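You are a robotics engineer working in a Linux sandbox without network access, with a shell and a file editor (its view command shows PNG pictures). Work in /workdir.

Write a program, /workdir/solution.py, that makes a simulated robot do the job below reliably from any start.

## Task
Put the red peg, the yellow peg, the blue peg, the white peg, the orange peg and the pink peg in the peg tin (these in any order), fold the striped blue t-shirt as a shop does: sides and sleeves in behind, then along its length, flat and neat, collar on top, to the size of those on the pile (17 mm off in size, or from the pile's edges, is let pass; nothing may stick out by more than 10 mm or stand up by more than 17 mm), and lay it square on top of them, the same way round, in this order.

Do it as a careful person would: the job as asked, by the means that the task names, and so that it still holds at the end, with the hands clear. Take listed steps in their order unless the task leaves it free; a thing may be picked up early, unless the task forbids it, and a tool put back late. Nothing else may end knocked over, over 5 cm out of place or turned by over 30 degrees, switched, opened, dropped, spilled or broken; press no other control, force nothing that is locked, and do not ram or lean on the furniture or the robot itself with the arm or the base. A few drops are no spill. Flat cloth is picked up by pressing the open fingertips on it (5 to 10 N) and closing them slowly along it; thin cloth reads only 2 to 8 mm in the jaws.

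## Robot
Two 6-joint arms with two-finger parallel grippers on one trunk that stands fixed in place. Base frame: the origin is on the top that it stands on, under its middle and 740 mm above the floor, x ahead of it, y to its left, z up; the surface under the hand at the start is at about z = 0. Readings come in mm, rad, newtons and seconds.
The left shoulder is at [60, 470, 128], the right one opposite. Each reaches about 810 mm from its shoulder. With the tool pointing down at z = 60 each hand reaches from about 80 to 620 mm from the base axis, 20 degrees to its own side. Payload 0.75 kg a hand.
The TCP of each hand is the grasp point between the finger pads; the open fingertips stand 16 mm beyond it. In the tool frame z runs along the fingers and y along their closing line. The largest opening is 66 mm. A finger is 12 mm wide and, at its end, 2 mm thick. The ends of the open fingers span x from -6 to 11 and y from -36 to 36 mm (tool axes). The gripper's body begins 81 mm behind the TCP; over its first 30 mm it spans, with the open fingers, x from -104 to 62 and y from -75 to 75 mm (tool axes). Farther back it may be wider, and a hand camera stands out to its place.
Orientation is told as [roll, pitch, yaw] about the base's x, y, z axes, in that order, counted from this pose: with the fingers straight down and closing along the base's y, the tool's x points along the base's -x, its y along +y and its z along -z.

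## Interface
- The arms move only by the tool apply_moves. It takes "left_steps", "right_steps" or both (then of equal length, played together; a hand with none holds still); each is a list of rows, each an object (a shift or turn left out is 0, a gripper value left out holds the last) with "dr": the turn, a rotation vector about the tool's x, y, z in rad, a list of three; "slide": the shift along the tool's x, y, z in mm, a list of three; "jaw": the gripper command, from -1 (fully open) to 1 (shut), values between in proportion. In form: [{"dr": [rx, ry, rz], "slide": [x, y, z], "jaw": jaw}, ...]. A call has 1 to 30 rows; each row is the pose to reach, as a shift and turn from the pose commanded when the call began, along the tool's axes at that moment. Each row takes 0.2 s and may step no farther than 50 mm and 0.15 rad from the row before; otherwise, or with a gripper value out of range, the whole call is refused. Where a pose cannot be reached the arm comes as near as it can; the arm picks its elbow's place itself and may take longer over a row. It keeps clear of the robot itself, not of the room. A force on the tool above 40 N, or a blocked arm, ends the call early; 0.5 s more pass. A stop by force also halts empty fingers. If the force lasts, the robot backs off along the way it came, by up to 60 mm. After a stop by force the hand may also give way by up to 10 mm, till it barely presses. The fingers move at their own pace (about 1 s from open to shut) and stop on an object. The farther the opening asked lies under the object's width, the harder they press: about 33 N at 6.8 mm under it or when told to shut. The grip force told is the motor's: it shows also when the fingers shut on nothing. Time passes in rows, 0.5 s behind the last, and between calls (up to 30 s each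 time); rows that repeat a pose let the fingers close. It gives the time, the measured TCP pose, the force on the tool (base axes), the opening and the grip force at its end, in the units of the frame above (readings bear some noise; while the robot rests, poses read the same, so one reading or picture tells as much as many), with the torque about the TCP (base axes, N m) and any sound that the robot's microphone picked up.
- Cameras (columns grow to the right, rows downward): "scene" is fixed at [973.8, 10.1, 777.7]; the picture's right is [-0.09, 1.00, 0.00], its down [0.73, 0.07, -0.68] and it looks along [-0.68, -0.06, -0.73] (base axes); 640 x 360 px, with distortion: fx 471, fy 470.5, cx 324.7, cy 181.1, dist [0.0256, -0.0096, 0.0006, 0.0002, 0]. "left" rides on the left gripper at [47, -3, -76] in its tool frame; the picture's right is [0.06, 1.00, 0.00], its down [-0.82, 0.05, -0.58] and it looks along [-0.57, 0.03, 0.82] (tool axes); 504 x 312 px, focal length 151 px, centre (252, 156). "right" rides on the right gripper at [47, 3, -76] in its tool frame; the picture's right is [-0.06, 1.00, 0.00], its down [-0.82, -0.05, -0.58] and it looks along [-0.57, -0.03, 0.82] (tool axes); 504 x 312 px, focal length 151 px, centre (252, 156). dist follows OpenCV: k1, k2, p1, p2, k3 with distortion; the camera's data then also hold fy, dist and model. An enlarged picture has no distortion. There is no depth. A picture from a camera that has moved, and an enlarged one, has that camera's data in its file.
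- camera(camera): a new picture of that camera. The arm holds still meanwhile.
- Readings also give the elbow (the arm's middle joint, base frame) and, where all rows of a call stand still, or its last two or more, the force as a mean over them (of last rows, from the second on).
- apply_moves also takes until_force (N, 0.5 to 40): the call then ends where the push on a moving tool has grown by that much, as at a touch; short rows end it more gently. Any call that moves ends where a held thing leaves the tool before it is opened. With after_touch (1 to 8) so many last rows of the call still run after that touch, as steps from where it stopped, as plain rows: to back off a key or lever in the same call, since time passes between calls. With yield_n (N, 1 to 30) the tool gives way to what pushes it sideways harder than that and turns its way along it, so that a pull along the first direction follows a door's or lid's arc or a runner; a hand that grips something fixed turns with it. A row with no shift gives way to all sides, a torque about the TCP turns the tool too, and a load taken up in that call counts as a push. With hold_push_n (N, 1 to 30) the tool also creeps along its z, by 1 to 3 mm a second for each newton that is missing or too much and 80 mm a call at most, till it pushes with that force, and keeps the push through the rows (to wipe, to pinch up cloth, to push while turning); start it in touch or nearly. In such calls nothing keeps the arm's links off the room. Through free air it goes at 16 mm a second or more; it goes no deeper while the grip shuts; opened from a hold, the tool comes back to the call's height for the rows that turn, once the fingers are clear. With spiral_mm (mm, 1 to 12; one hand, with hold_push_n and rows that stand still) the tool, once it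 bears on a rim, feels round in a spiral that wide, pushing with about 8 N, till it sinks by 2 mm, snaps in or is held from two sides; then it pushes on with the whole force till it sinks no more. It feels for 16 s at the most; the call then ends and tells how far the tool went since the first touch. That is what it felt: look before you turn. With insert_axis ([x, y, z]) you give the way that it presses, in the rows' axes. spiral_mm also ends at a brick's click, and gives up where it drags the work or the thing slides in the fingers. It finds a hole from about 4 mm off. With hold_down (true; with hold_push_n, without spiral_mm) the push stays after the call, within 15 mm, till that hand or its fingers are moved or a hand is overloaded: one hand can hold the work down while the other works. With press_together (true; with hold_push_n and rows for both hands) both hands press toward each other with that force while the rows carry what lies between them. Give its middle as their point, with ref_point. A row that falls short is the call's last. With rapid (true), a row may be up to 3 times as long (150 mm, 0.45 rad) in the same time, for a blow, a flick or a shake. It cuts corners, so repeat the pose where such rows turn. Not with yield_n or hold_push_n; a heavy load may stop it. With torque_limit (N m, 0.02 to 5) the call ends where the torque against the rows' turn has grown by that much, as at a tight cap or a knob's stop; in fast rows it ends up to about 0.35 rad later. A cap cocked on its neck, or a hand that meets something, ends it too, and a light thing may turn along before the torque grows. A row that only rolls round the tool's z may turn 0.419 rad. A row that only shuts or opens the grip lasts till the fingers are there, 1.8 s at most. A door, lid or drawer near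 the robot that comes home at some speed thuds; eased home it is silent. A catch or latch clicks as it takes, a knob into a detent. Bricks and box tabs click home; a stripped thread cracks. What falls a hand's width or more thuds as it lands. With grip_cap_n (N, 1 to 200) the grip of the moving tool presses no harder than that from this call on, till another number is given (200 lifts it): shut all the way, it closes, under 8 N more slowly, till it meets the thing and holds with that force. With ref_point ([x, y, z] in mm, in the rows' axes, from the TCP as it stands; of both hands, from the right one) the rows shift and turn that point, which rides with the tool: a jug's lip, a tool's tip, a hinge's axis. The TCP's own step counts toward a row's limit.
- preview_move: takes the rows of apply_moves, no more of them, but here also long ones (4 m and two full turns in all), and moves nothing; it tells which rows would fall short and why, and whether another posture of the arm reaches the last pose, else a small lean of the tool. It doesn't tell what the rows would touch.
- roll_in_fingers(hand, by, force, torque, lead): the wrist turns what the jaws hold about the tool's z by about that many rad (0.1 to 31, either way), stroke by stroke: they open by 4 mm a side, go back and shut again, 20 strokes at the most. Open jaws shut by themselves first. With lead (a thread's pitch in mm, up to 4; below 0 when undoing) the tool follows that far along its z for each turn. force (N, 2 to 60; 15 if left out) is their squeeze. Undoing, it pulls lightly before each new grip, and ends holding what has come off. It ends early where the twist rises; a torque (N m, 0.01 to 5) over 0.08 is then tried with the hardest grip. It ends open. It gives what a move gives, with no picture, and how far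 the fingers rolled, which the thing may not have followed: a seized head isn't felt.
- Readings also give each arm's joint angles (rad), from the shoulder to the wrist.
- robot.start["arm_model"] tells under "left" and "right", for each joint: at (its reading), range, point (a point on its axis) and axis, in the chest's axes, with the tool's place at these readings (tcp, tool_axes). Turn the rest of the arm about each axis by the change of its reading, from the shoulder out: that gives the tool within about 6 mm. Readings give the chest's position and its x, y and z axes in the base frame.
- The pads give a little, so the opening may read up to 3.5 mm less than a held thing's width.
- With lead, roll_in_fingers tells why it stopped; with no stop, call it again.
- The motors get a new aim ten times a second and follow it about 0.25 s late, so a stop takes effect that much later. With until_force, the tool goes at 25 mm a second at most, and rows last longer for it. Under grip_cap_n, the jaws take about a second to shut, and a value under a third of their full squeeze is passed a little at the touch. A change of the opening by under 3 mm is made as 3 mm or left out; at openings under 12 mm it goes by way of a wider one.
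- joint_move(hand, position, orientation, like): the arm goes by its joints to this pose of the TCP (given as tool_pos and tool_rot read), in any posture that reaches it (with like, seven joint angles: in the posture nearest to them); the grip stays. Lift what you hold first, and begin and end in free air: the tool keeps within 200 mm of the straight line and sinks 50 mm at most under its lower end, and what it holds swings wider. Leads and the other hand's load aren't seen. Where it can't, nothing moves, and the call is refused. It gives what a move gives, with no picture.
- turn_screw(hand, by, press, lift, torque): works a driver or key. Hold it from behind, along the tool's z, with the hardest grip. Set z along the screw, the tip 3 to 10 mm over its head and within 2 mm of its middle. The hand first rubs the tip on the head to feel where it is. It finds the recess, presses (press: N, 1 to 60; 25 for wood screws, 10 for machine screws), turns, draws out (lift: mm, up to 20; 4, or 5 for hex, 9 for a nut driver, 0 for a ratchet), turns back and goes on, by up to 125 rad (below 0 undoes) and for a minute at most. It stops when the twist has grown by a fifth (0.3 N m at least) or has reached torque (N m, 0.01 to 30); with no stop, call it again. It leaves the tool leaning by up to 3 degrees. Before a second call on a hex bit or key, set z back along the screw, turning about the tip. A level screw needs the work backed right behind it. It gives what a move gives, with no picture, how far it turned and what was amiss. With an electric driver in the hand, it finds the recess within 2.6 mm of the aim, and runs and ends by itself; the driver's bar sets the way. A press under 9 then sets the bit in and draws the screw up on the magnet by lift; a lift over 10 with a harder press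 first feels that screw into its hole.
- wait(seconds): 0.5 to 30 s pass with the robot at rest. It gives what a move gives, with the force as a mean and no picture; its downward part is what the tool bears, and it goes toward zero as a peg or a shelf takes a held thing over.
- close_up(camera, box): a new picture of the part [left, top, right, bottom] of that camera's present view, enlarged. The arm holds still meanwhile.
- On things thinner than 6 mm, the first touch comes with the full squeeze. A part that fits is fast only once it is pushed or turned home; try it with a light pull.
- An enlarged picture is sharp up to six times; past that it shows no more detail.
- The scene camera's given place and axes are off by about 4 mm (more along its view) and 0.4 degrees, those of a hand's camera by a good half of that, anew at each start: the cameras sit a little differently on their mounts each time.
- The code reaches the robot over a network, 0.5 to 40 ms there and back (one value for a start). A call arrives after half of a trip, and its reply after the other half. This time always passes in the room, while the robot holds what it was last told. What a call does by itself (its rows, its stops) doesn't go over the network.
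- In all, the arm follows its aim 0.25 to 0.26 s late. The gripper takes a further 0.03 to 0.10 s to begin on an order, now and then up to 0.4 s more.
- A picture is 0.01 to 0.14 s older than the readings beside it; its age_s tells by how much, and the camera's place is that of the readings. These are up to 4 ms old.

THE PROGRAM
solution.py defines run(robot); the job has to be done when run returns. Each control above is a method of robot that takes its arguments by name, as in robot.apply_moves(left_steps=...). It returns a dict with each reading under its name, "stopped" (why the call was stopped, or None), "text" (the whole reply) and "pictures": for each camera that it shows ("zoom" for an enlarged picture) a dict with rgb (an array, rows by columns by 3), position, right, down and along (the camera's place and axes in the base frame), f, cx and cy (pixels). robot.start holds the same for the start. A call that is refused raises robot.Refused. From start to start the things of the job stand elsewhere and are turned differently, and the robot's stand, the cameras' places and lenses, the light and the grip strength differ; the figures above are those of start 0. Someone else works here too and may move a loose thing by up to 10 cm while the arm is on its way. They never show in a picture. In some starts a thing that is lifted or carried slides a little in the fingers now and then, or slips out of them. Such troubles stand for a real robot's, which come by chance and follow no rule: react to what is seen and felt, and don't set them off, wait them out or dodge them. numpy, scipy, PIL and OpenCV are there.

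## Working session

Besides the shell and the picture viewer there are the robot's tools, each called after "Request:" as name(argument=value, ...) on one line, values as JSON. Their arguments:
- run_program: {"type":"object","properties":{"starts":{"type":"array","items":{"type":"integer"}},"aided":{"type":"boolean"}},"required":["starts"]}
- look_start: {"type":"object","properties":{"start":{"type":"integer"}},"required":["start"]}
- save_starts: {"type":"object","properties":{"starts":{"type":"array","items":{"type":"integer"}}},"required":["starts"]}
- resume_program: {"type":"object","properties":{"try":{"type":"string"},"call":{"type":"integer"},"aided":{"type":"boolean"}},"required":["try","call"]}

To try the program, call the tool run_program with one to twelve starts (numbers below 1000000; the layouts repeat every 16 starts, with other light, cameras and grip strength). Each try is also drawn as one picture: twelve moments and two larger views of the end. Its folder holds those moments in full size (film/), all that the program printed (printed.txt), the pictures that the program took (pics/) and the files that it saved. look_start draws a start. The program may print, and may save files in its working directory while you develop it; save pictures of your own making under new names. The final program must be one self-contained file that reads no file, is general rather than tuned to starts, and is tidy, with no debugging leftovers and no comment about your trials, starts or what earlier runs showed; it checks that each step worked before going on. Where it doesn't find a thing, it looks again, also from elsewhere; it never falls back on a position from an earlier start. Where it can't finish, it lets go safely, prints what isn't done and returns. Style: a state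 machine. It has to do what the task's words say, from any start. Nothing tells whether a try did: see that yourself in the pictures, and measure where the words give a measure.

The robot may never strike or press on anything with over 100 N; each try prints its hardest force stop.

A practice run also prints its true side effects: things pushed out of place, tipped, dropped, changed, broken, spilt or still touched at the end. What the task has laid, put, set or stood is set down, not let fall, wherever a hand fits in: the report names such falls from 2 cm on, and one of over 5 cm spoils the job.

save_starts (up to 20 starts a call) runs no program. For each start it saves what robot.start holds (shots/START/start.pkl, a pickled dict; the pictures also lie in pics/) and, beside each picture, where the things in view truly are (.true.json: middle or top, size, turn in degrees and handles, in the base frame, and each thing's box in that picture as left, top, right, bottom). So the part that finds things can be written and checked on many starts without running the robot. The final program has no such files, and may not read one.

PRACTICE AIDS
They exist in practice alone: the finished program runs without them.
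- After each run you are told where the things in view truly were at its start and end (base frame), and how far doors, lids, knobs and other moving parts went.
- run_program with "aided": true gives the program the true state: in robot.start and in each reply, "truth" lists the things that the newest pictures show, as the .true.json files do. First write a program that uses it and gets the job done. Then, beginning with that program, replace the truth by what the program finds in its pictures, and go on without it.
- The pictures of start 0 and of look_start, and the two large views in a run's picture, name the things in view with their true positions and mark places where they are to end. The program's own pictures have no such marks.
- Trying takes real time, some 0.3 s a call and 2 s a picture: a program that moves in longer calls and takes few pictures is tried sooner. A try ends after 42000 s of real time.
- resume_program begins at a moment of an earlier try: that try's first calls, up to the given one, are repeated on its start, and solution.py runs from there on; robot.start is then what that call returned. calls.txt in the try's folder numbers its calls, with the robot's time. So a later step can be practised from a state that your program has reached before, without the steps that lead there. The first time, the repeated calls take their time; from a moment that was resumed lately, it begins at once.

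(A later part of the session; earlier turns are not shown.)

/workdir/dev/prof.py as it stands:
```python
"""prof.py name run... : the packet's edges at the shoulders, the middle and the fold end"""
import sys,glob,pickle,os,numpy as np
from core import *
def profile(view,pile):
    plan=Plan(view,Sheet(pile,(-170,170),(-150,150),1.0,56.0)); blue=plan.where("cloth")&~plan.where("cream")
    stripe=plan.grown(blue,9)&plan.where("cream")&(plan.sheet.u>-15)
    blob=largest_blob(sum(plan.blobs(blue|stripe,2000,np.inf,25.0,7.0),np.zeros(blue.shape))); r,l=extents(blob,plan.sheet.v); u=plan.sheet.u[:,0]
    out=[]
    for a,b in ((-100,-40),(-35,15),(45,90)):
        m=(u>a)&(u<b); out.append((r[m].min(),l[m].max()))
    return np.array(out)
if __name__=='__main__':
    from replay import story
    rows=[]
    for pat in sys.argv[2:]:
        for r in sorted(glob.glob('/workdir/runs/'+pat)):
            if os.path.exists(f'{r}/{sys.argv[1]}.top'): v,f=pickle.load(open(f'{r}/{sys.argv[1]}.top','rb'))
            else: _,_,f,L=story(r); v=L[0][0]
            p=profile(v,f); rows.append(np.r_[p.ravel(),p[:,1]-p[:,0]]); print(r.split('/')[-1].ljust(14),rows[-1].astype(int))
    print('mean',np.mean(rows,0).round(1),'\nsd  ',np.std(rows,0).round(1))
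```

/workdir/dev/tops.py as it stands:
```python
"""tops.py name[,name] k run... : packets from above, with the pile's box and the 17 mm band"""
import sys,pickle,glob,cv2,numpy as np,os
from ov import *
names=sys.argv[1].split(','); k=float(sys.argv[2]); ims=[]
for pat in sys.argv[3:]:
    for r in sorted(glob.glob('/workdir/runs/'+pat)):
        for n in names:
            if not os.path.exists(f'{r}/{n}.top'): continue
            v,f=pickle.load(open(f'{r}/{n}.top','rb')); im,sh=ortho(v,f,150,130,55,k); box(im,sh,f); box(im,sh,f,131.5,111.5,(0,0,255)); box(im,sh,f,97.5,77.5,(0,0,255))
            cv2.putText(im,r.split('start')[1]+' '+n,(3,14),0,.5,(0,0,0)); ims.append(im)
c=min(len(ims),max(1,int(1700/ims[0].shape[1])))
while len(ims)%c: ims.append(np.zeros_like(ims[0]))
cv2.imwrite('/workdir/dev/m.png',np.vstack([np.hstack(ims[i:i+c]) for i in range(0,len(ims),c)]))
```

View /workdir/runs/034_start2015/film.png

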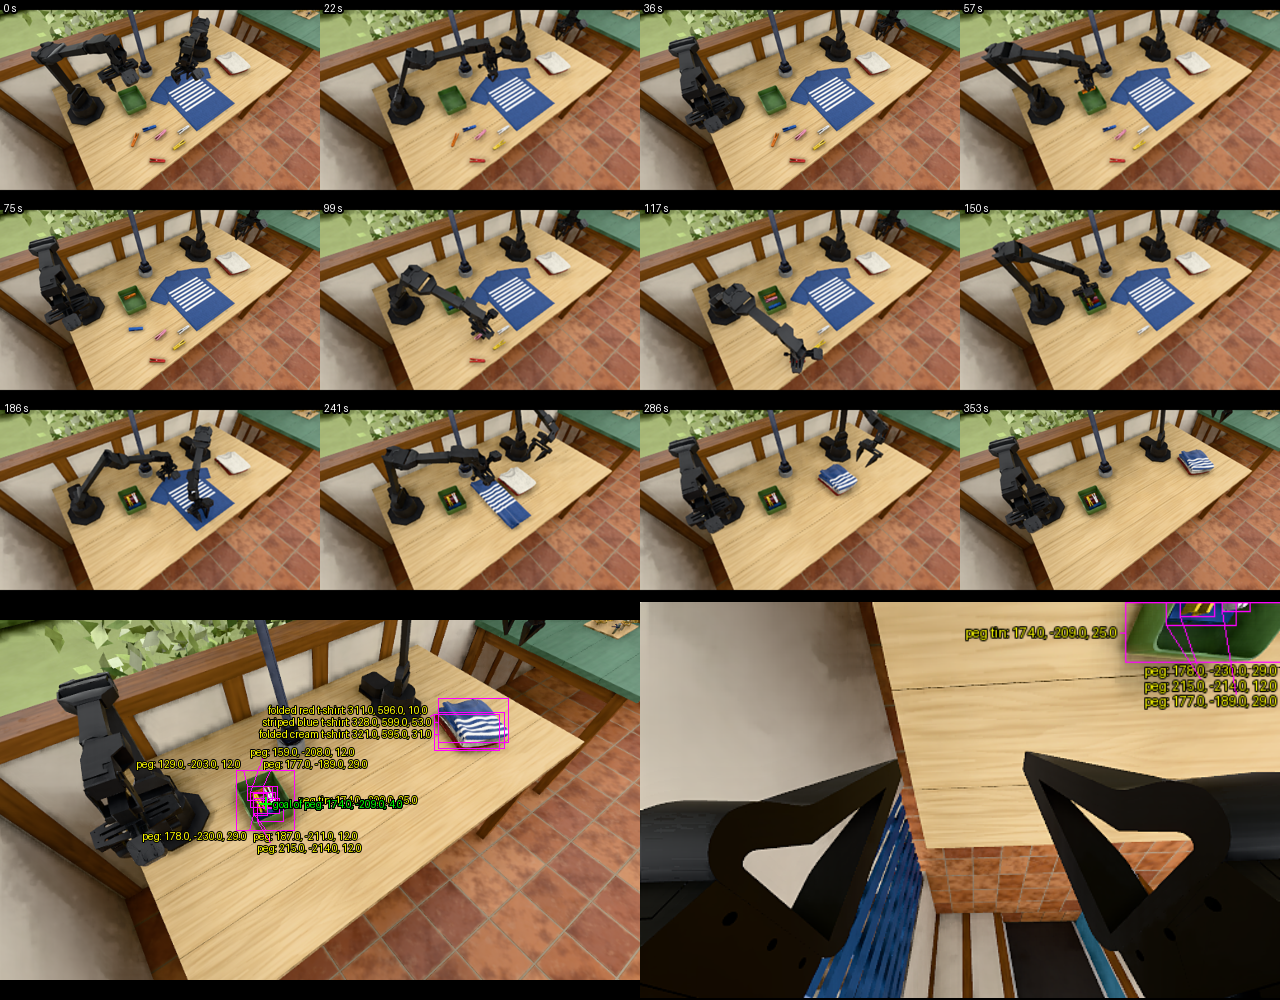

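Request:
run_program(starts=[2012,2015,2009,2010,2004,1016,1022,2014,2008,1018,2013,1019], aided=true)

```text
start 2012: the program ran to its end; ended at 299 s after 195 calls; force stops 0; side effects: none; picture: runs/035_start2012/film.png
truly, at the start (base frame, mm): peg middle [578.0, -381.0, 8.0], turned 97.0 degrees; tin top [244.0, -294.0, 4.0], turned 93.0 degrees; peg middle [569.0, -241.0, 8.0], turned -92.0 degrees; peg middle [377.0, -272.0, 8.0], turned 120.0 degrees; peg middle [512.0, -274.0, 8.0], turned 120.0 degrees; peg middle [462.0, -386.0, 8.0], turned -113.0 degrees; peg middle [406.0, -155.0, 8.0], turned 101.0 degrees; striped blue t-shirt middle [334.0, 100.0, 2.0], its own corners (two of the hem, then the upper outer ends) [[565.0, -67.0, 2.0], [566.0, 266.0, 2.0], [219.0, 352.0, 3.0], [219.0, -152.0, 3.0]], the middle of its top edge [131.0, 100.0, 2.0], 100% lying open; peg tin middle [244.0, -294.0, 25.0], turned 93.0 degrees
truly, at the end (base frame, mm): peg middle [248.0, -315.0, 29.0], turned 1.0 degrees; tin top [244.0, -294.0, 4.0], turned 93.0 degrees; peg middle [243.0, -275.0, 29.0], turned -177.0 degrees; peg middle [202.0, -298.0, 12.0], turned 93.0 degrees; peg middle [258.0, -295.0, 12.0], turned -87.0 degrees; peg middle [288.0, -294.0, 12.0], turned -83.0 degrees; peg middle [229.0, -295.0, 12.0], turned 91.0 degrees; striped blue t-shirt middle [357.0, 540.0, 54.0], its own corners (two of the hem, then the upper outer ends) [[270.0, 496.0, 51.0], [250.0, 537.0, 50.0], [311.0, 508.0, 59.0], [306.0, 584.0, 58.0]], the middle of its top edge [249.0, 516.0, 50.0], 27% lying open; peg tin middle [244.0, -294.0, 25.0], turned 93.0 degrees; folded cream t-shirt middle [348.0, 541.0, 31.0], turned 103.0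 degrees; folded red t-shirt middle [345.0, 534.0, 10.0], turned 103.0 degrees
Done.

start 2015: the program ran to its end; ended at 277 s after 187 calls; force stops 0; side effects: wl pile was pushed out of place; picture: runs/035_start2015/film.png
truly, at the start (base frame, mm): peg middle [569.0, -291.0, 8.0], turned 51.0 degrees; tin top [174.0, -209.0, 4.0], turned 83.0 degrees; peg middle [570.0, -152.0, 8.0], turned -90.0 degrees; peg middle [395.0, -225.0, 8.0], turned 74.0 degrees; peg middle [516.0, -72.0, 8.0], turned 88.0 degrees; peg middle [406.0, -329.0, 8.0], turned -52.0 degrees; peg middle [465.0, -195.0, 8.0], turned 98.0 degrees; striped blue t-shirt middle [334.0, 150.0, 2.0], its own corners (two of the hem, then the upper outer ends) [[565.0, -17.0, 2.0], [565.0, 316.0, 2.0], [219.0, 402.0, 3.0], [219.0, -102.0, 3.0]], the middle of its top edge [131.0, 150.0, 2.0], 100% lying open; peg tin middle [174.0, -209.0, 25.0], turned 83.0 degrees
truly, at the end (base frame, mm): peg middle [187.0, -211.0, 12.0], turned 84.0 degrees; tin top [174.0, -209.0, 4.0], turned 83.0 degrees; peg middle [184.0, -230.0, 29.0], turned 172.0 degrees; peg middle [216.0, -215.0, 12.0], turned 83.0 degrees; peg middle [177.0, -188.0, 29.0], turned -8.0 degrees; peg middle [131.0, -204.0, 12.0], turned 82.0 degrees; peg middle [157.0, -205.0, 12.0], turned 82.0 degrees; striped blue t-shirt middle [287.0, 240.0, 53.0], its own corners (two of the hem, then the upper outer ends) [[204.0, 218.0, 49.0], [194.0, 238.0, 53.0], [229.0, 229.0, 53.0], [252.0, 308.0, 56.0]], the middle of its top edge [178.0, 240.0, 43.0], 27% lying open; peg tin middle [174.0, -209.0, 25.0], turned 83.0 degrees; folded cream t-shirt middle [283.0, 238.0, 31.0], turned 91.0 degrees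; folded red t-shirt middle [271.0, 234.0, 10.0], turned 91.0 degrees

start 2009: the program ran to its end; ended at 288 s after 197 calls; force stops 0; side effects: wl pile was pushed out of place; picture: runs/035_start2009/film.png
truly, at the start (base frame, mm): peg middle [638.0, -274.0, 8.0], turned 95.0 degrees; tin top [250.0, -209.0, 4.0], turned 102.0 degrees; peg middle [586.0, -67.0, 8.0], turned -85.0 degrees; peg middle [581.0, -333.0, 8.0], turned 106.0 degrees; peg middle [572.0, -211.0, 8.0], turned 106.0 degrees; peg middle [397.0, -257.0, 8.0], turned -74.0 degrees; peg middle [428.0, -152.0, 8.0], turned 81.0 degrees; striped blue t-shirt middle [367.0, 137.0, 2.0], its own corners (two of the hem, then the upper outer ends) [[598.0, -26.0, 7.0], [598.0, 304.0, 2.0], [252.0, 389.0, 2.0], [253.0, -116.0, 3.0]], the middle of its top edge [164.0, 137.0, 2.0], 100% lying open; peg tin middle [250.0, -209.0, 25.0], turned 102.0 degrees
truly, at the end (base frame, mm): peg middle [256.0, -225.0, 29.0], turned 13.0 degrees; tin top [250.0, -209.0, 4.0], turned 102.0 degrees; peg middle [247.0, -188.0, 29.0], turned -167.0 degrees; peg middle [237.0, -213.0, 12.0], turned -77.0 degrees; peg middle [266.0, -206.0, 12.0], turned 99.0 degrees; peg middle [208.0, -222.0, 12.0], turned -77.0 degrees; peg middle [294.0, -199.0, 12.0], turned 103.0 degrees; striped blue t-shirt middle [289.0, 241.0, 54.0], its own corners (two of the hem, then the upper outer ends) [[196.0, 213.0, 49.0], [179.0, 256.0, 47.0], [236.0, 241.0, 55.0], [249.0, 304.0, 61.0]], the middle of its top edge [179.0, 236.0, 47.0], 26% lying open; peg tin middle [250.0, -209.0, 25.0], turned 102.0 degrees; folded cream t-shirt middle [280.0, 239.0, 31.0], turned 92.0 degrees; folded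 red t-shirt middle [275.0, 234.0, 10.0], turned 91.0 degrees
pick_peg: the orange peg was not caught

start 2010: the program ran to its end; ended at 267 s after 177 calls; force stops 0; side effects: wl pile was pushed out of place; picture: runs/035_start2010/film.png
truly, at the start (base frame, mm): peg middle [565.0, -211.0, 8.0], turned 87.0 degrees; tin top [200.0, -184.0, 4.0], turned 89.0 degrees; peg middle [546.0, -28.0, 8.0], turned 98.0 degrees; peg middle [505.0, -253.0, 8.0], turned 81.0 degrees; peg middle [525.0, -141.0, 8.0], turned 88.0 degrees; peg middle [338.0, -148.0, 8.0], turned -105.0 degrees; peg middle [446.0, -47.0, 8.0], turned 68.0 degrees; striped blue t-shirt middle [334.0, 200.0, 2.0], its own corners (two of the hem, then the upper outer ends) [[565.0, 33.0, 2.0], [566.0, 366.0, 2.0], [219.0, 452.0, 3.0], [219.0, -52.0, 3.0]], the middle of its top edge [131.0, 200.0, 2.0], 100% lying open; peg tin middle [200.0, -184.0, 25.0], turned 89.0 degrees
truly, at the end (base frame, mm): peg middle [186.0, -185.0, 12.0], turned 89.0 degrees; tin top [200.0, -184.0, 4.0], turned 89.0 degrees; peg middle [215.0, -164.0, 29.0], turned 1.0 degrees; peg middle [244.0, -186.0, 12.0], turned 89.0 degrees; peg middle [215.0, -184.0, 12.0], turned 89.0 degrees; peg middle [158.0, -184.0, 12.0], turned -90.0 degrees; peg middle [199.0, -204.0, 29.0], turned -1.0 degrees; striped blue t-shirt middle [280.0, 236.0, 55.0], its own corners (two of the hem, then the upper outer ends) [[185.0, 221.0, 51.0], [198.0, 245.0, 47.0], [229.0, 241.0, 59.0], [237.0, 301.0, 61.0]], the middle of its top edge [173.0, 239.0, 43.0], 26% lying open; peg tin middle [200.0, -184.0, 25.0], turned 89.0 degrees; folded cream t-shirt middle [274.0, 236.0, 31.0], turned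 89.0 degrees; folded red t-shirt middle [276.0, 234.0, 10.0], turned 89.0 degrees

start 2004: the program ran to its end; ended at 281 s after 192 calls; force stops 0; side effects: wl pile was pushed out of place; picture: runs/035_start2004/film.png
truly, at the start (base frame, mm): peg middle [558.0, -262.0, 8.0], turned 71.0 degrees; tin top [201.0, -198.0, 4.0], turned 83.0 degrees; peg middle [564.0, -126.0, 8.0], turned -116.0 degrees; peg middle [385.0, -116.0, 8.0], turned 99.0 degrees; peg middle [525.0, -28.0, 8.0], turned 93.0 degrees; peg middle [412.0, -292.0, 8.0], turned -109.0 degrees; peg middle [460.0, -41.0, 8.0], turned 93.0 degrees; striped blue t-shirt middle [334.0, 200.0, 2.0], its own corners (two of the hem, then the upper outer ends) [[565.0, 33.0, 2.0], [566.0, 366.0, 2.0], [219.0, 452.0, 3.0], [219.0, -52.0, 3.0]], the middle of its top edge [131.0, 200.0, 2.0], 100% lying open; peg tin middle [201.0, -198.0, 25.0], turned 83.0 degrees
truly, at the end (base frame, mm): peg middle [186.0, -195.0, 12.0], turned 82.0 degrees; tin top [201.0, -198.0, 4.0], turned 83.0 degrees; peg middle [217.0, -220.0, 29.0], turned 174.0 degrees; peg middle [158.0, -191.0, 12.0], turned 83.0 degrees; peg middle [203.0, -178.0, 29.0], turned -7.0 degrees; peg middle [244.0, -203.0, 12.0], turned -97.0 degrees; peg middle [216.0, -199.0, 12.0], turned 84.0 degrees; striped blue t-shirt middle [286.0, 235.0, 53.0], its own corners (two of the hem, then the upper outer ends) [[186.0, 184.0, 52.0], [178.0, 271.0, 48.0], [229.0, 242.0, 47.0], [243.0, 291.0, 55.0]], the middle of its top edge [175.0, 241.0, 44.0], 28% lying open; peg tin middle [201.0, -198.0, 25.0], turned 83.0 degrees; folded cream t-shirt middle [282.0, 232.0, 31.0], turned 90.0 degrees;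 folded red t-shirt middle [280.0, 227.0, 10.0], turned 89.0 degrees
pick_peg: the orange peg was not caught

start 1016: the program ran to its end; ended at 270 s after 179 calls; force stops 0; side effects: wl pile was pushed out of place; picture: runs/035_start1016/film.png
truly, at the start (base frame, mm): peg middle [578.0, -233.0, 8.0], turned -96.0 degrees; tin top [223.0, -184.0, 4.0], turned 65.0 degrees; peg middle [573.0, -118.0, 8.0], turned 10.0 degrees; peg middle [514.0, -232.0, 8.0], turned 73.0 degrees; peg middle [383.0, -81.0, 8.0], turned 101.0 degrees; peg middle [366.0, -192.0, 8.0], turned -80.0 degrees; peg middle [479.0, -96.0, 8.0], turned 62.0 degrees; striped blue t-shirt middle [334.0, 200.0, 2.0], its own corners (two of the hem, then the upper outer ends) [[565.0, 33.0, 2.0], [566.0, 366.0, 2.0], [219.0, 452.0, 3.0], [219.0, -52.0, 3.0]], the middle of its top edge [131.0, 200.0, 2.0], 100% lying open; peg tin middle [223.0, -184.0, 25.0], turned 65.0 degrees
truly, at the end (base frame, mm): peg middle [215.0, -200.0, 29.0], turned 154.0 degrees; tin top [223.0, -184.0, 4.0], turned 65.0 degrees; peg middle [234.0, -166.0, 29.0], turned -26.0 degrees; peg middle [262.0, -199.0, 12.0], turned 65.0 degrees; peg middle [185.0, -165.0, 12.0], turned -113.0 degrees; striped blue t-shirt middle [279.0, 239.0, 54.0], its own corners (two of the hem, then the upper outer ends) [[182.0, 212.0, 52.0], [181.0, 242.0, 51.0], [231.0, 239.0, 51.0], [245.0, 304.0, 54.0]], the middle of its top edge [167.0, 245.0, 47.0], 26% lying open; peg tin middle [223.0, -184.0, 25.0], turned 65.0 degrees; folded cream t-shirt middle [272.0, 244.0, 31.0], turned 89.0 degrees; folded red t-shirt middle [275.0, 238.0, 10.0], turned 89.0 degrees

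start 1022: the program ran to its end; ended at 272 s after 183 calls; force stops 0; side effects: wl pile was pushed out of place; picture: runs/035_start1022/film.png
truly, at the start (base frame, mm): peg middle [586.0, -254.0, 8.0], turned 96.0 degrees; tin top [265.0, -208.0, 4.0], turned 89.0 degrees; peg middle [555.0, -114.0, 8.0], turned -105.0 degrees; peg middle [406.0, -143.0, 8.0], turned 89.0 degrees; peg middle [504.0, -50.0, 8.0], turned 85.0 degrees; peg middle [469.0, -236.0, 8.0], turned -108.0 degrees; peg middle [446.0, -15.0, 8.0], turned 87.0 degrees; striped blue t-shirt middle [334.0, 200.0, 2.0], its own corners (two of the hem, then the upper outer ends) [[565.0, 33.0, 2.0], [566.0, 366.0, 2.0], [219.0, 452.0, 3.0], [219.0, -52.0, 3.0]], the middle of its top edge [131.0, 200.0, 2.0], 100% lying open; peg tin middle [265.0, -208.0, 25.0], turned 89.0 degrees
truly, at the end (base frame, mm): peg middle [250.0, -207.0, 12.0], turned 90.0 degrees; tin top [265.0, -208.0, 4.0], turned 89.0 degrees; peg middle [263.0, -188.0, 29.0], turned 179.0 degrees; peg middle [309.0, -207.0, 12.0], turned 90.0 degrees; peg middle [265.0, -227.0, 29.0], turned 2.0 degrees; peg middle [221.0, -207.0, 12.0], turned -91.0 degrees; peg middle [279.0, -208.0, 12.0], turned 89.0 degrees; striped blue t-shirt middle [283.0, 241.0, 54.0], its own corners (two of the hem, then the upper outer ends) [[187.0, 207.0, 52.0], [175.0, 260.0, 50.0], [231.0, 221.0, 48.0], [242.0, 299.0, 61.0]], the middle of its top edge [174.0, 234.0, 45.0], 27% lying open; peg tin middle [265.0, -208.0, 25.0], turned 89.0 degrees; folded cream t-shirt middle [275.0, 241.0, 31.0], turned 91.0 degrees; folded red t-shirt middle [277.0, 234.0, 10.0], turned 91.0 degrees

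start 2014: the program ran to its end; ended at 262 s after 179 calls; force stops 0; side effects: wl pile was pushed out of place; picture: runs/035_start2014/film.png
truly, at the start (base frame, mm): peg middle [586.0, -254.0, 8.0], turned 96.0 degrees; tin top [265.0, -208.0, 4.0], turned 89.0 degrees; peg middle [555.0, -114.0, 8.0], turned -105.0 degrees; peg middle [406.0, -143.0, 8.0], turned 89.0 degrees; peg middle [504.0, -50.0, 8.0], turned 85.0 degrees; peg middle [469.0, -236.0, 8.0], turned -108.0 degrees; peg middle [446.0, -15.0, 8.0], turned 87.0 degrees; striped blue t-shirt middle [334.0, 200.0, 2.0], its own corners (two of the hem, then the upper outer ends) [[565.0, 33.0, 2.0], [566.0, 366.0, 2.0], [219.0, 452.0, 3.0], [219.0, -52.0, 3.0]], the middle of its top edge [131.0, 200.0, 2.0], 100% lying open; peg tin middle [265.0, -208.0, 25.0], turned 89.0 degrees
truly, at the end (base frame, mm): peg middle [248.0, -208.0, 12.0], turned 87.0 degrees; tin top [265.0, -208.0, 4.0], turned 89.0 degrees; peg middle [279.0, -187.0, 29.0], turned 178.0 degrees; peg middle [220.0, -206.0, 12.0], turned 89.0 degrees; peg middle [267.0, -228.0, 29.0], turned -1.0 degrees; peg middle [308.0, -208.0, 12.0], turned -89.0 degrees; peg middle [278.0, -208.0, 12.0], turned 87.0 degrees; striped blue t-shirt middle [279.0, 247.0, 54.0], its own corners (two of the hem, then the upper outer ends) [[186.0, 241.0, 55.0], [180.0, 255.0, 53.0], [230.0, 245.0, 49.0], [248.0, 314.0, 56.0]], the middle of its top edge [170.0, 244.0, 48.0], 26% lying open; peg tin middle [265.0, -208.0, 25.0], turned 89.0 degrees; folded cream t-shirt middle [273.0, 249.0, 31.0], turned 89.0 degrees; folded red t-shirt middle [276.0, 244.0, 10.0], turned 89.0 degrees

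start 2008: the program ran to its end; ended at 270 s after 179 calls; force stops 0; side effects: wl pile was pushed out of place; picture: runs/035_start2008/film.png
truly, at the start (base frame, mm): peg middle [578.0, -233.0, 8.0], turned -96.0 degrees; tin top [223.0, -184.0, 4.0], turned 65.0 degrees; peg middle [573.0, -118.0, 8.0], turned 10.0 degrees; peg middle [514.0, -232.0, 8.0], turned 73.0 degrees; peg middle [383.0, -81.0, 8.0], turned 101.0 degrees; peg middle [366.0, -192.0, 8.0], turned -80.0 degrees; peg middle [479.0, -96.0, 8.0], turned 62.0 degrees; striped blue t-shirt middle [334.0, 200.0, 2.0], its own corners (two of the hem, then the upper outer ends) [[565.0, 33.0, 2.0], [566.0, 366.0, 2.0], [219.0, 452.0, 3.0], [219.0, -52.0, 3.0]], the middle of its top edge [131.0, 200.0, 2.0], 100% lying open; peg tin middle [223.0, -184.0, 25.0], turned 65.0 degrees
truly, at the end (base frame, mm): peg middle [213.0, -199.0, 29.0], turned 155.0 degrees; tin top [223.0, -184.0, 4.0], turned 65.0 degrees; peg middle [243.0, -169.0, 29.0], turned -26.0 degrees; peg middle [210.0, -177.0, 12.0], turned 65.0 degrees; peg middle [263.0, -201.0, 12.0], turned 65.0 degrees; peg middle [184.0, -167.0, 12.0], turned -113.0 degrees; peg middle [236.0, -190.0, 12.0], turned 66.0 degrees; striped blue t-shirt middle [274.0, 242.0, 53.0], its own corners (two of the hem, then the upper outer ends) [[178.0, 216.0, 56.0], [178.0, 257.0, 52.0], [227.0, 248.0, 53.0], [217.0, 296.0, 55.0]], the middle of its top edge [168.0, 247.0, 44.0], 26% lying open; peg tin middle [223.0, -184.0, 25.0], turned 65.0 degrees; folded cream t-shirt middle [270.0, 243.0, 31.0], turned 88.0 degrees; folded red t-shirt middle [274.0, 238.0, 10.0], turned 88.0 degrees

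start 1018: the program ran to its end; ended at 264 s after 177 calls; force stops 0; side effects: wl pile was pushed out of place; picture: runs/035_start1018/film.png
truly, at the start (base frame, mm): peg middle [565.0, -211.0, 8.0], turned 87.0 degrees; tin top [200.0, -184.0, 4.0], turned 89.0 degrees; peg middle [546.0, -28.0, 8.0], turned 98.0 degrees; peg middle [505.0, -253.0, 8.0], turned 81.0 degrees; peg middle [525.0, -141.0, 8.0], turned 88.0 degrees; peg middle [338.0, -148.0, 8.0], turned -105.0 degrees; peg middle [446.0, -47.0, 8.0], turned 68.0 degrees; striped blue t-shirt middle [334.0, 200.0, 2.0], its own corners (two of the hem, then the upper outer ends) [[565.0, 33.0, 2.0], [566.0, 366.0, 2.0], [219.0, 452.0, 3.0], [219.0, -52.0, 3.0]], the middle of its top edge [131.0, 200.0, 2.0], 100% lying open; peg tin middle [200.0, -184.0, 25.0], turned 89.0 degrees
truly, at the end (base frame, mm): peg middle [184.0, -184.0, 12.0], turned 88.0 degrees; tin top [200.0, -184.0, 4.0], turned 89.0 degrees; peg middle [205.0, -163.0, 29.0], turned -1.0 degrees; peg middle [243.0, -184.0, 12.0], turned 89.0 degrees; peg middle [214.0, -184.0, 12.0], turned 93.0 degrees; peg middle [158.0, -181.0, 12.0], turned -90.0 degrees; peg middle [198.0, -204.0, 29.0], turned 3.0 degrees; striped blue t-shirt middle [276.0, 228.0, 54.0], its own corners (two of the hem, then the upper outer ends) [[180.0, 211.0, 54.0], [181.0, 242.0, 54.0], [218.0, 217.0, 48.0], [239.0, 295.0, 61.0]], the middle of its top edge [168.0, 227.0, 46.0], 26% lying open; peg tin middle [200.0, -184.0, 25.0], turned 89.0 degrees; folded cream t-shirt middle [271.0, 229.0, 31.0], turned 88.0 degrees; folded red t-shirt middle [275.0, 227.0, 10.0], turned 88.0 degrees

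start 2013: the program ran to its end; ended at 271 s after 180 calls; force stops 0; side effects: wl pile was pushed out of place; picture: runs/035_start2013/film.png
truly, at the start (base frame, mm): peg middle [611.0, -312.0, 8.0], turned 79.0 degrees; tin top [357.0, -237.0, 4.0], turned 78.0 degrees; peg middle [536.0, -67.0, 8.0], turned -113.0 degrees; peg middle [562.0, -327.0, 8.0], turned 84.0 degrees; peg middle [624.0, -85.0, 8.0], turned 70.0 degrees; peg middle [571.0, -206.0, 8.0], turned -116.0 degrees; peg middle [485.0, -77.0, 8.0], turned 92.0 degrees; striped blue t-shirt middle [407.0, 142.0, 2.0], its own corners (two of the hem, then the upper outer ends) [[642.0, -20.0, 2.0], [635.0, 313.0, 2.0], [288.0, 392.0, 2.0], [297.0, -113.0, 3.0]], the middle of its top edge [204.0, 138.0, 2.0], 100% lying open; peg tin middle [357.0, -237.0, 25.0], turned 78.0 degrees
truly, at the end (base frame, mm): peg middle [397.0, -247.0, 12.0], turned 78.0 degrees; tin top [357.0, -237.0, 4.0], turned 78.0 degrees; peg middle [360.0, -258.0, 29.0], turned 169.0 degrees; peg middle [310.0, -226.0, 12.0], turned 77.0 degrees; peg middle [357.0, -214.0, 29.0], turned -11.0 degrees; peg middle [338.0, -234.0, 12.0], turned -102.0 degrees; peg middle [366.0, -240.0, 12.0], turned 78.0 degrees; striped blue t-shirt middle [278.0, 243.0, 53.0], its own corners (two of the hem, then the upper outer ends) [[188.0, 240.0, 52.0], [181.0, 251.0, 54.0], [222.0, 237.0, 55.0], [245.0, 312.0, 58.0]], the middle of its top edge [169.0, 231.0, 47.0], 27% lying open; peg tin middle [357.0, -237.0, 25.0], turned 78.0 degrees; folded cream t-shirt middle [270.0, 238.0, 31.0], turned 91.0 degrees; folded red t-shirt middle [272.0, 236.0, 10.0], turned 92.0 degrees

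start 1019: the program ran to its end; ended at 262 s after 179 calls; force stops 0; side effects: wl pile was pushed out of place; picture: runs/035_start1019/film.png
truly, at the start (base frame, mm): peg middle [548.0, -251.0, 8.0], turned -93.0 degrees; tin top [293.0, -233.0, 4.0], turned 61.0 degrees; peg middle [555.0, -116.0, 8.0], turned -101.0 degrees; peg middle [501.0, -251.0, 8.0], turned 81.0 degrees; peg middle [507.0, -151.0, 8.0], turned 97.0 degrees; peg middle [450.0, -288.0, 8.0], turned -87.0 degrees; peg middle [392.0, -59.0, 8.0], turned 69.0 degrees; striped blue t-shirt middle [334.0, 200.0, 2.0], its own corners (two of the hem, then the upper outer ends) [[565.0, 33.0, 2.0], [566.0, 366.0, 2.0], [219.0, 452.0, 3.0], [219.0, -52.0, 3.0]], the middle of its top edge [131.0, 200.0, 2.0], 100% lying open; peg tin middle [293.0, -233.0, 25.0], turned 61.0 degrees
truly, at the end (base frame, mm): peg middle [307.0, -242.0, 12.0], turned -118.0 degrees; tin top [293.0, -233.0, 4.0], turned 61.0 degrees; peg middle [315.0, -221.0, 29.0], turned 151.0 degrees; peg middle [332.0, -252.0, 12.0], turned 61.0 degrees; peg middle [284.0, -249.0, 29.0], turned -31.0 degrees; peg middle [258.0, -211.0, 12.0], turned -118.0 degrees; peg middle [281.0, -226.0, 12.0], turned 59.0 degrees; striped blue t-shirt middle [282.0, 230.0, 54.0], its own corners (two of the hem, then the upper outer ends) [[188.0, 208.0, 50.0], [188.0, 218.0, 50.0], [224.0, 222.0, 62.0], [237.0, 285.0, 60.0]], the middle of its top edge [181.0, 199.0, 44.0], 26% lying open; peg tin middle [293.0, -233.0, 25.0], turned 61.0 degrees; folded cream t-shirt middle [277.0, 233.0, 31.0], turned 100.0 degrees; folded red t-shirt middle [265.0, 220.0, 10.0], turned 99.0 degrees
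```

```bash
cd /workdir/dev; ls; ls ../runs | tail -30
```

```text
__pycache__
build.py
cache
cal1.py
cal12.pkl
cal15.pkl
cal2.py
cal28.pkl
cal3.py
cal7.pkl
calchk.py
core.py
data.py
dry.py
dry2.py
exp23.py
hang.py
harness.py
kin.py
lib0.py
m.png
m0.png
m1.png
m2.png
mont.py
ortho.py
ov.py
parts
parts_026
parts_032
pilefit.py
prof.py
reg.py
replay.py
sag.py
shots.py
sides.py
skew.py
skew2.py
slant.py
sol_027.py
sol_034.py
spy.py
stages.py
strips.py
sub.py
t1.py
t10.py
t2.py
t3.py
t4.py
t5.py
t6.py
t7.py
t8.py
t9.py
tab.py
tins.py
tins2.py
tmpl.py
top.py
tops.py
vw.py
033_start1019
033_start1021
033_start1022
033_start1023
033_start12
033_start3
034_start2004
034_start2005
034_start2006
034_start2007
034_start2008
034_start2009
034_start2010
034_start2011
034_start2012
034_start2013
034_start2014
034_start2015
035_start1016
035_start1018
035_start1019
035_start1022
035_start2004
035_start2008
035_start2009
035_start2010
035_start2012
035_start2013
035_start2014
035_start2015
```

```bash
cd /workdir/dev; set -f; python3 tops.py p3 1.0 '035_*'; python3 prof.py p3 '035_*'; python3 slant.py '035_*'; python3 skew2.py p3 '035_*'
```

```text
035_start1016  [-91  84 -93  88 -95  84 175 181 179]
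035_start1018  [-91  94 -90  89 -88  88 185 179 176]
035_start1019  [-96  80 -95  87 -91  88 176 182 179]
035_start1022  [-95  90 -91  90 -88  88 185 181 176]
035_start2004  [-98 100 -94  96 -84  91 198 190 175]
035_start2008  [-95  83 -91  88 -84  91 178 179 175]
035_start2009  [-87  91 -85  90 -84  91 178 175 175]
035_start2010  [-88  86 -87  88 -86  91 174 175 177]
035_start2012  [-93  91 -96  91 -95  88 184 187 183]
035_start2013  [-84  97 -85  94 -86  90 181 179 176]
035_start2014  [-89  82 -92  87 -94  87 171 179 181]
035_start2015  [-84  98 -87  94 -89  89 182 181 178]
mean [-90.9  89.7 -90.5  90.2 -88.7  88.8 180.6 180.7 177.5] 
sd   [4.4 6.4 3.6 2.9 4.  2.  6.8 4.1 2.5]
        turn stripe   fold     px     py     pz     lx     lz     hx     hz     ex     ez     wr     wl   neck    cen
 2008   -9.5   -2.0    3.5    0.6    2.7   -0.6   -0.3    0.5   -3.6    1.1   -5.0    4.5    6.9    7.3   -4.0   -0.2
 1019   -6.5    3.2   -1.5   -2.7    0.0   -3.3    2.6   -2.4   -0.4   -2.0   -6.5    3.0    7.0    6.8   -5.0    3.8
 2010   -3.5   -1.8    2.5    1.2    2.3    1.1    0.8   -1.0   -1.6   -1.3   -5.0    4.1    6.9    6.3   -2.0   -5.0
 1022   -2.5    1.3    0.0    0.2    1.1    1.1    3.2    0.5    1.1   -1.0   -7.2    3.3    6.6    6.3   -3.0   -0.8
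 2004   -2.5   -4.2    3.5    0.2    3.7   -0.8    1.1   -2.3   -0.1    1.9   -6.5    3.2    8.0    7.0   -3.0   -2.8
 2009   -1.5   -1.8    3.5    4.3    4.4    3.1    2.3    0.4   -3.5   -0.3   -7.4    3.1    7.1    6.1    1.0    0.5
 2014    0.0   -0.5   -3.5   -2.4    2.6    0.8    2.2   -0.1   -1.9    1.1   -7.9    1.8    6.8    6.5   -5.0    0.2
 1018    1.5   -0.1    0.0   -1.3    0.5   -0.2    2.0   -0.5    2.2    3.1   -4.1    3.0    7.3    6.2   -2.0   -4.0
 1016    2.0   -3.0   -5.5   -0.9    1.8   -3.8   -0.7   -0.3   -1.2   -2.6   -8.8    3.6    6.5    6.8    0.0   -3.0
 2012    2.5   -0.4   -3.5   -1.2    2.8   -1.0   -0.3   -0.1   -3.9    2.3   -8.7    5.8    7.3    4.5   -5.0   -8.0
 2013    4.5   -0.2    2.0    1.3    5.0    2.0    1.4    1.4   -4.8    0.2   -6.9    2.4    7.6    7.0  -10.0   -5.0
 2015    7.0   -3.1    0.0   -0.5    3.4    1.5   -2.6   -1.9   -3.7   -0.4   -9.4    5.7    7.1    7.1   -6.0   -0.8
 corr   1.00  -0.23  -0.36  -0.05   0.35   0.26  -0.40   0.09  -0.24   0.11  -0.58   0.17   0.19  -0.20  -0.29  -0.46
   sd    4.4    2.0    2.9    1.8    1.4    2.0    1.6    1.1    2.1    1.7    1.6    1.2    0.4    0.7    2.8    3.0Traceback (most recent call last):
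  File "/workdir/dev/slant.py", line 21, in <module>
    ex=f"hem-neck {S.get('p3',S['p0'])-S['s0']:6.1f}"+(f" read l-r {X('l')[0]-X('r')[0]:5.1f}" if X('l') else '')
                              ~^^^^^^
KeyError: 'p0'
```

View /workdir/dev/m.png

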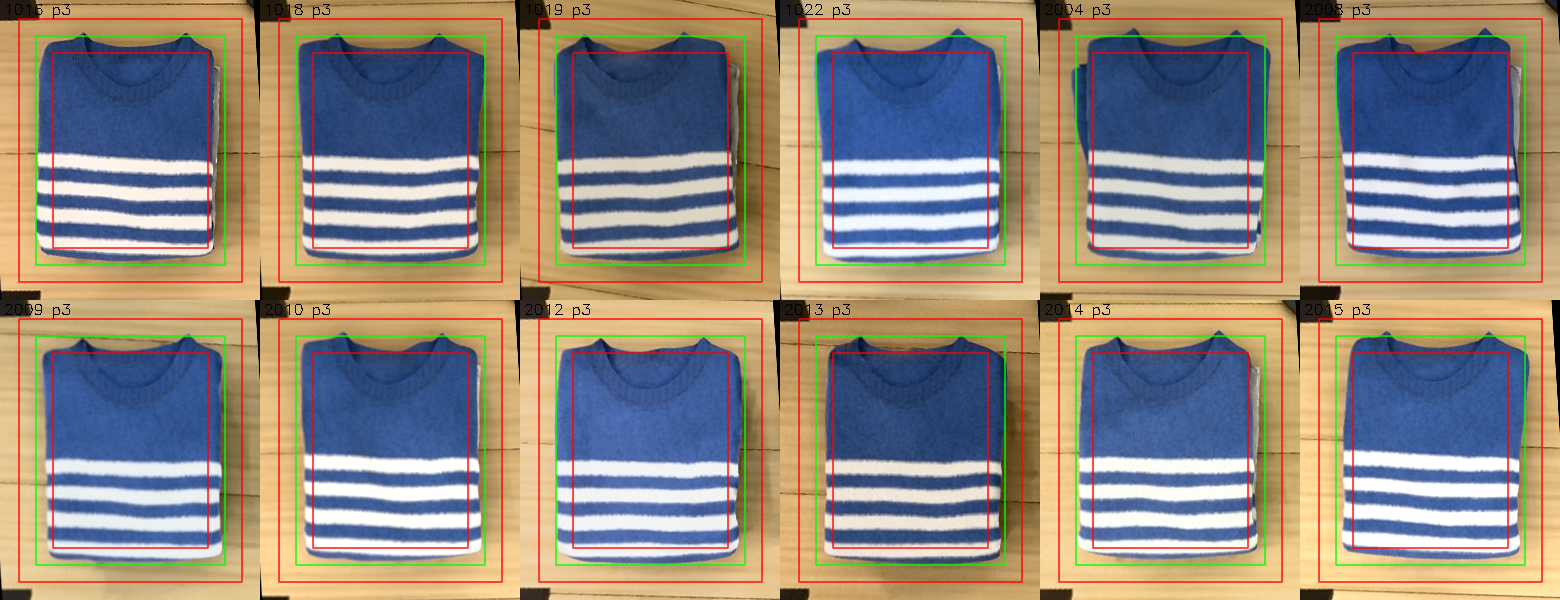

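```bash
cd /workdir/dev; cat slant.py; cat skew2.py; ls ../runs/035_start2008; cat ../runs/035_start2008/printed.txt | tail -60
```

```text
"""slant.py run... : how much longer the top half is on the left hand's side than on the right's (per 80 mm)"""
import sys,glob,re,pickle,os,ast,numpy as np
from core import *
from replay import story
def slant(v,f):
    plan=Plan(v,Sheet(f,(-30,150),(-66,66),.5,58.)); u=plan.sheet.u[:,0]; vv=plan.sheet.v[0]
    white=plan.where('cream')&(plan.tints[0]>-.25); cloth=plan.tints[2]>.12
    first=u[np.argmax(cv2.blur(white.astype(np.float32),(3,5))>.6,0)]
    last=u[len(u)-1-np.argmax(cv2.blur(cloth.astype(np.float32),(3,5))[::-1]>.6,0)]
    a,b=np.polyfit(vv,first,1),np.polyfit(vv,last,1)
    return 80*a[0],80*b[0],80*(b[0]-a[0]),b[1]-a[1]
if __name__=='__main__':
  rows=[]
  for pat in sys.argv[1:]:
    for r in sorted(glob.glob('/workdir/runs/'+pat)):
        fn=[x for x in (r+'/p3.top',r+'/p0.top') if os.path.exists(x)]; ex=''
        if fn:
            v,f=pickle.load(open(fn[0],'rb')); L=open(r+'/log.txt').read(); L=L[L.rindex('fold_onto_pile'):]; S={}
            for tag,own,neck in re.findall(r'R (\S+) top \S+ own (\[\[.*?\]\]) neck (\[.*?\])',L): S[tag]=np.array(ast.literal_eval(own))[:2,1].mean()-ast.literal_eval(neck)[1]
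            X=lambda s:[float(m.split()[0]) for m in re.findall(r'shut t=\S+ rt=\S+ '+s+r' .*?\be=\[(.*?)\]',L)]
            ex=f"hem-neck {S.get('p3',S['p0'])-S['s0']:6.1f}"+(f" read l-r {X('l')[0]-X('r')[0]:5.1f}" if X('l') else '')
        else:
            _,_,f,L=story(r)
            if not L: continue
            v=L[0][0]
        rows.append(slant(v,f)); print(r.split('/')[-1].ljust(14),' '.join(f'{x:6.1f}' for x in rows[-1]),ex)
  print('mean          ',np.mean(rows,0).round(1),np.std(rows,0).round(1))
import sys,glob,re,pickle,numpy as np,ast
from core import *
from prof import profile
np.set_printoptions(precision=1,suppress=True,linewidth=220)
def stripes(v,f):
    plan=Plan(v,Sheet(f,(0,85),(-60,60),1.,60.)); g=cv2.GaussianBlur(plan.tints[2],(0,0),2.); du,dv=np.gradient(g)
    return np.angle(np.sum((du+1j*dv)[5:-5,5:-5]**2),True)/2
rows=[];names=[]
for pat in sys.argv[2:]:
  for r in sorted(glob.glob('/workdir/runs/'+pat)):
    L=open(r+'/log.txt').read(); L=L[L.rindex('fold_onto_pile'):]
    X=lambda tag,s,k:[np.array(m.split(),float) for m in re.findall(tag+r' t=\S+ rt=\S+ '+s+r' .*?\b'+k+r'=\[(.*?)\]',L)]
    W=lambda s:float(re.findall(r'shut t=\S+ rt=\S+ '+s+r' .* w=(\S+)',L)[0])
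    d=lambda tag,i:X(tag,'r','e')[i]-X(tag,'l','e')[i]
    v,f=pickle.load(open(f'{r}/{sys.argv[1]}.top','rb')); p=profile(v,f)
    s0=re.findall(r'R s0 top \S+ own (\[\[.*?\]\]) neck (\[.*?\]) cor (\[\[.*\]\])',L)[0]; cor=np.array(ast.literal_eval(s0[2]))
    rows.append(np.r_[p[0].mean()-p[2].mean(),stripes(v,f),p[2].mean(),d('shut',0),d('foll',0)[[0,2]],d('foll',1)[[0,2]],d('foll',2)[[0,2]],W('r'),W('l'),ast.literal_eval(s0[1])[1],cor[:,1].mean()]); names.append(r.split('start')[1])
A=np.array(rows); H='turn stripe fold px py pz lx lz hx hz ex ez wr wl neck cen'.split()
print('     ',' '.join(f'{h:>6}' for h in H))
for i in np.argsort(A[:,0]): print(names[i].rjust(5),' '.join(f'{x:6.1f}' for x in A[i]))
print(' corr',' '.join(f'{np.corrcoef(A[:,0],A[:,k])[0,1]:6.2f}' for k in range(A.shape[1])))
print('   sd',' '.join(f'{x:6.1f}' for x in A.std(0)))
calls.txt
check_packet.pkl
fetch_pile.pkl
film
film.png
fold_onto_pile.pkl
fold_sides.pkl
log.txt
p3.side
p3.top
pics
printed.txt
solution.py
v001.view
v002.view
v003.view
v004.view
v005.view
v006.view
v007.view
v008.view
v009.view
v010.view
v011.view
v012.view
v013.view
v014.view
v015.view
v016.view
v017.view
v018.view
v019.view
v020.view
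v021.view
v022.view
v023.view
v024.view
v025.view
v026.view
v027.view
v028.view
v029.view
v030.view
v031.view
v032.view
v033.view
v034.view
v035.view
v036.view
v037.view
v038.view
v039.view
```

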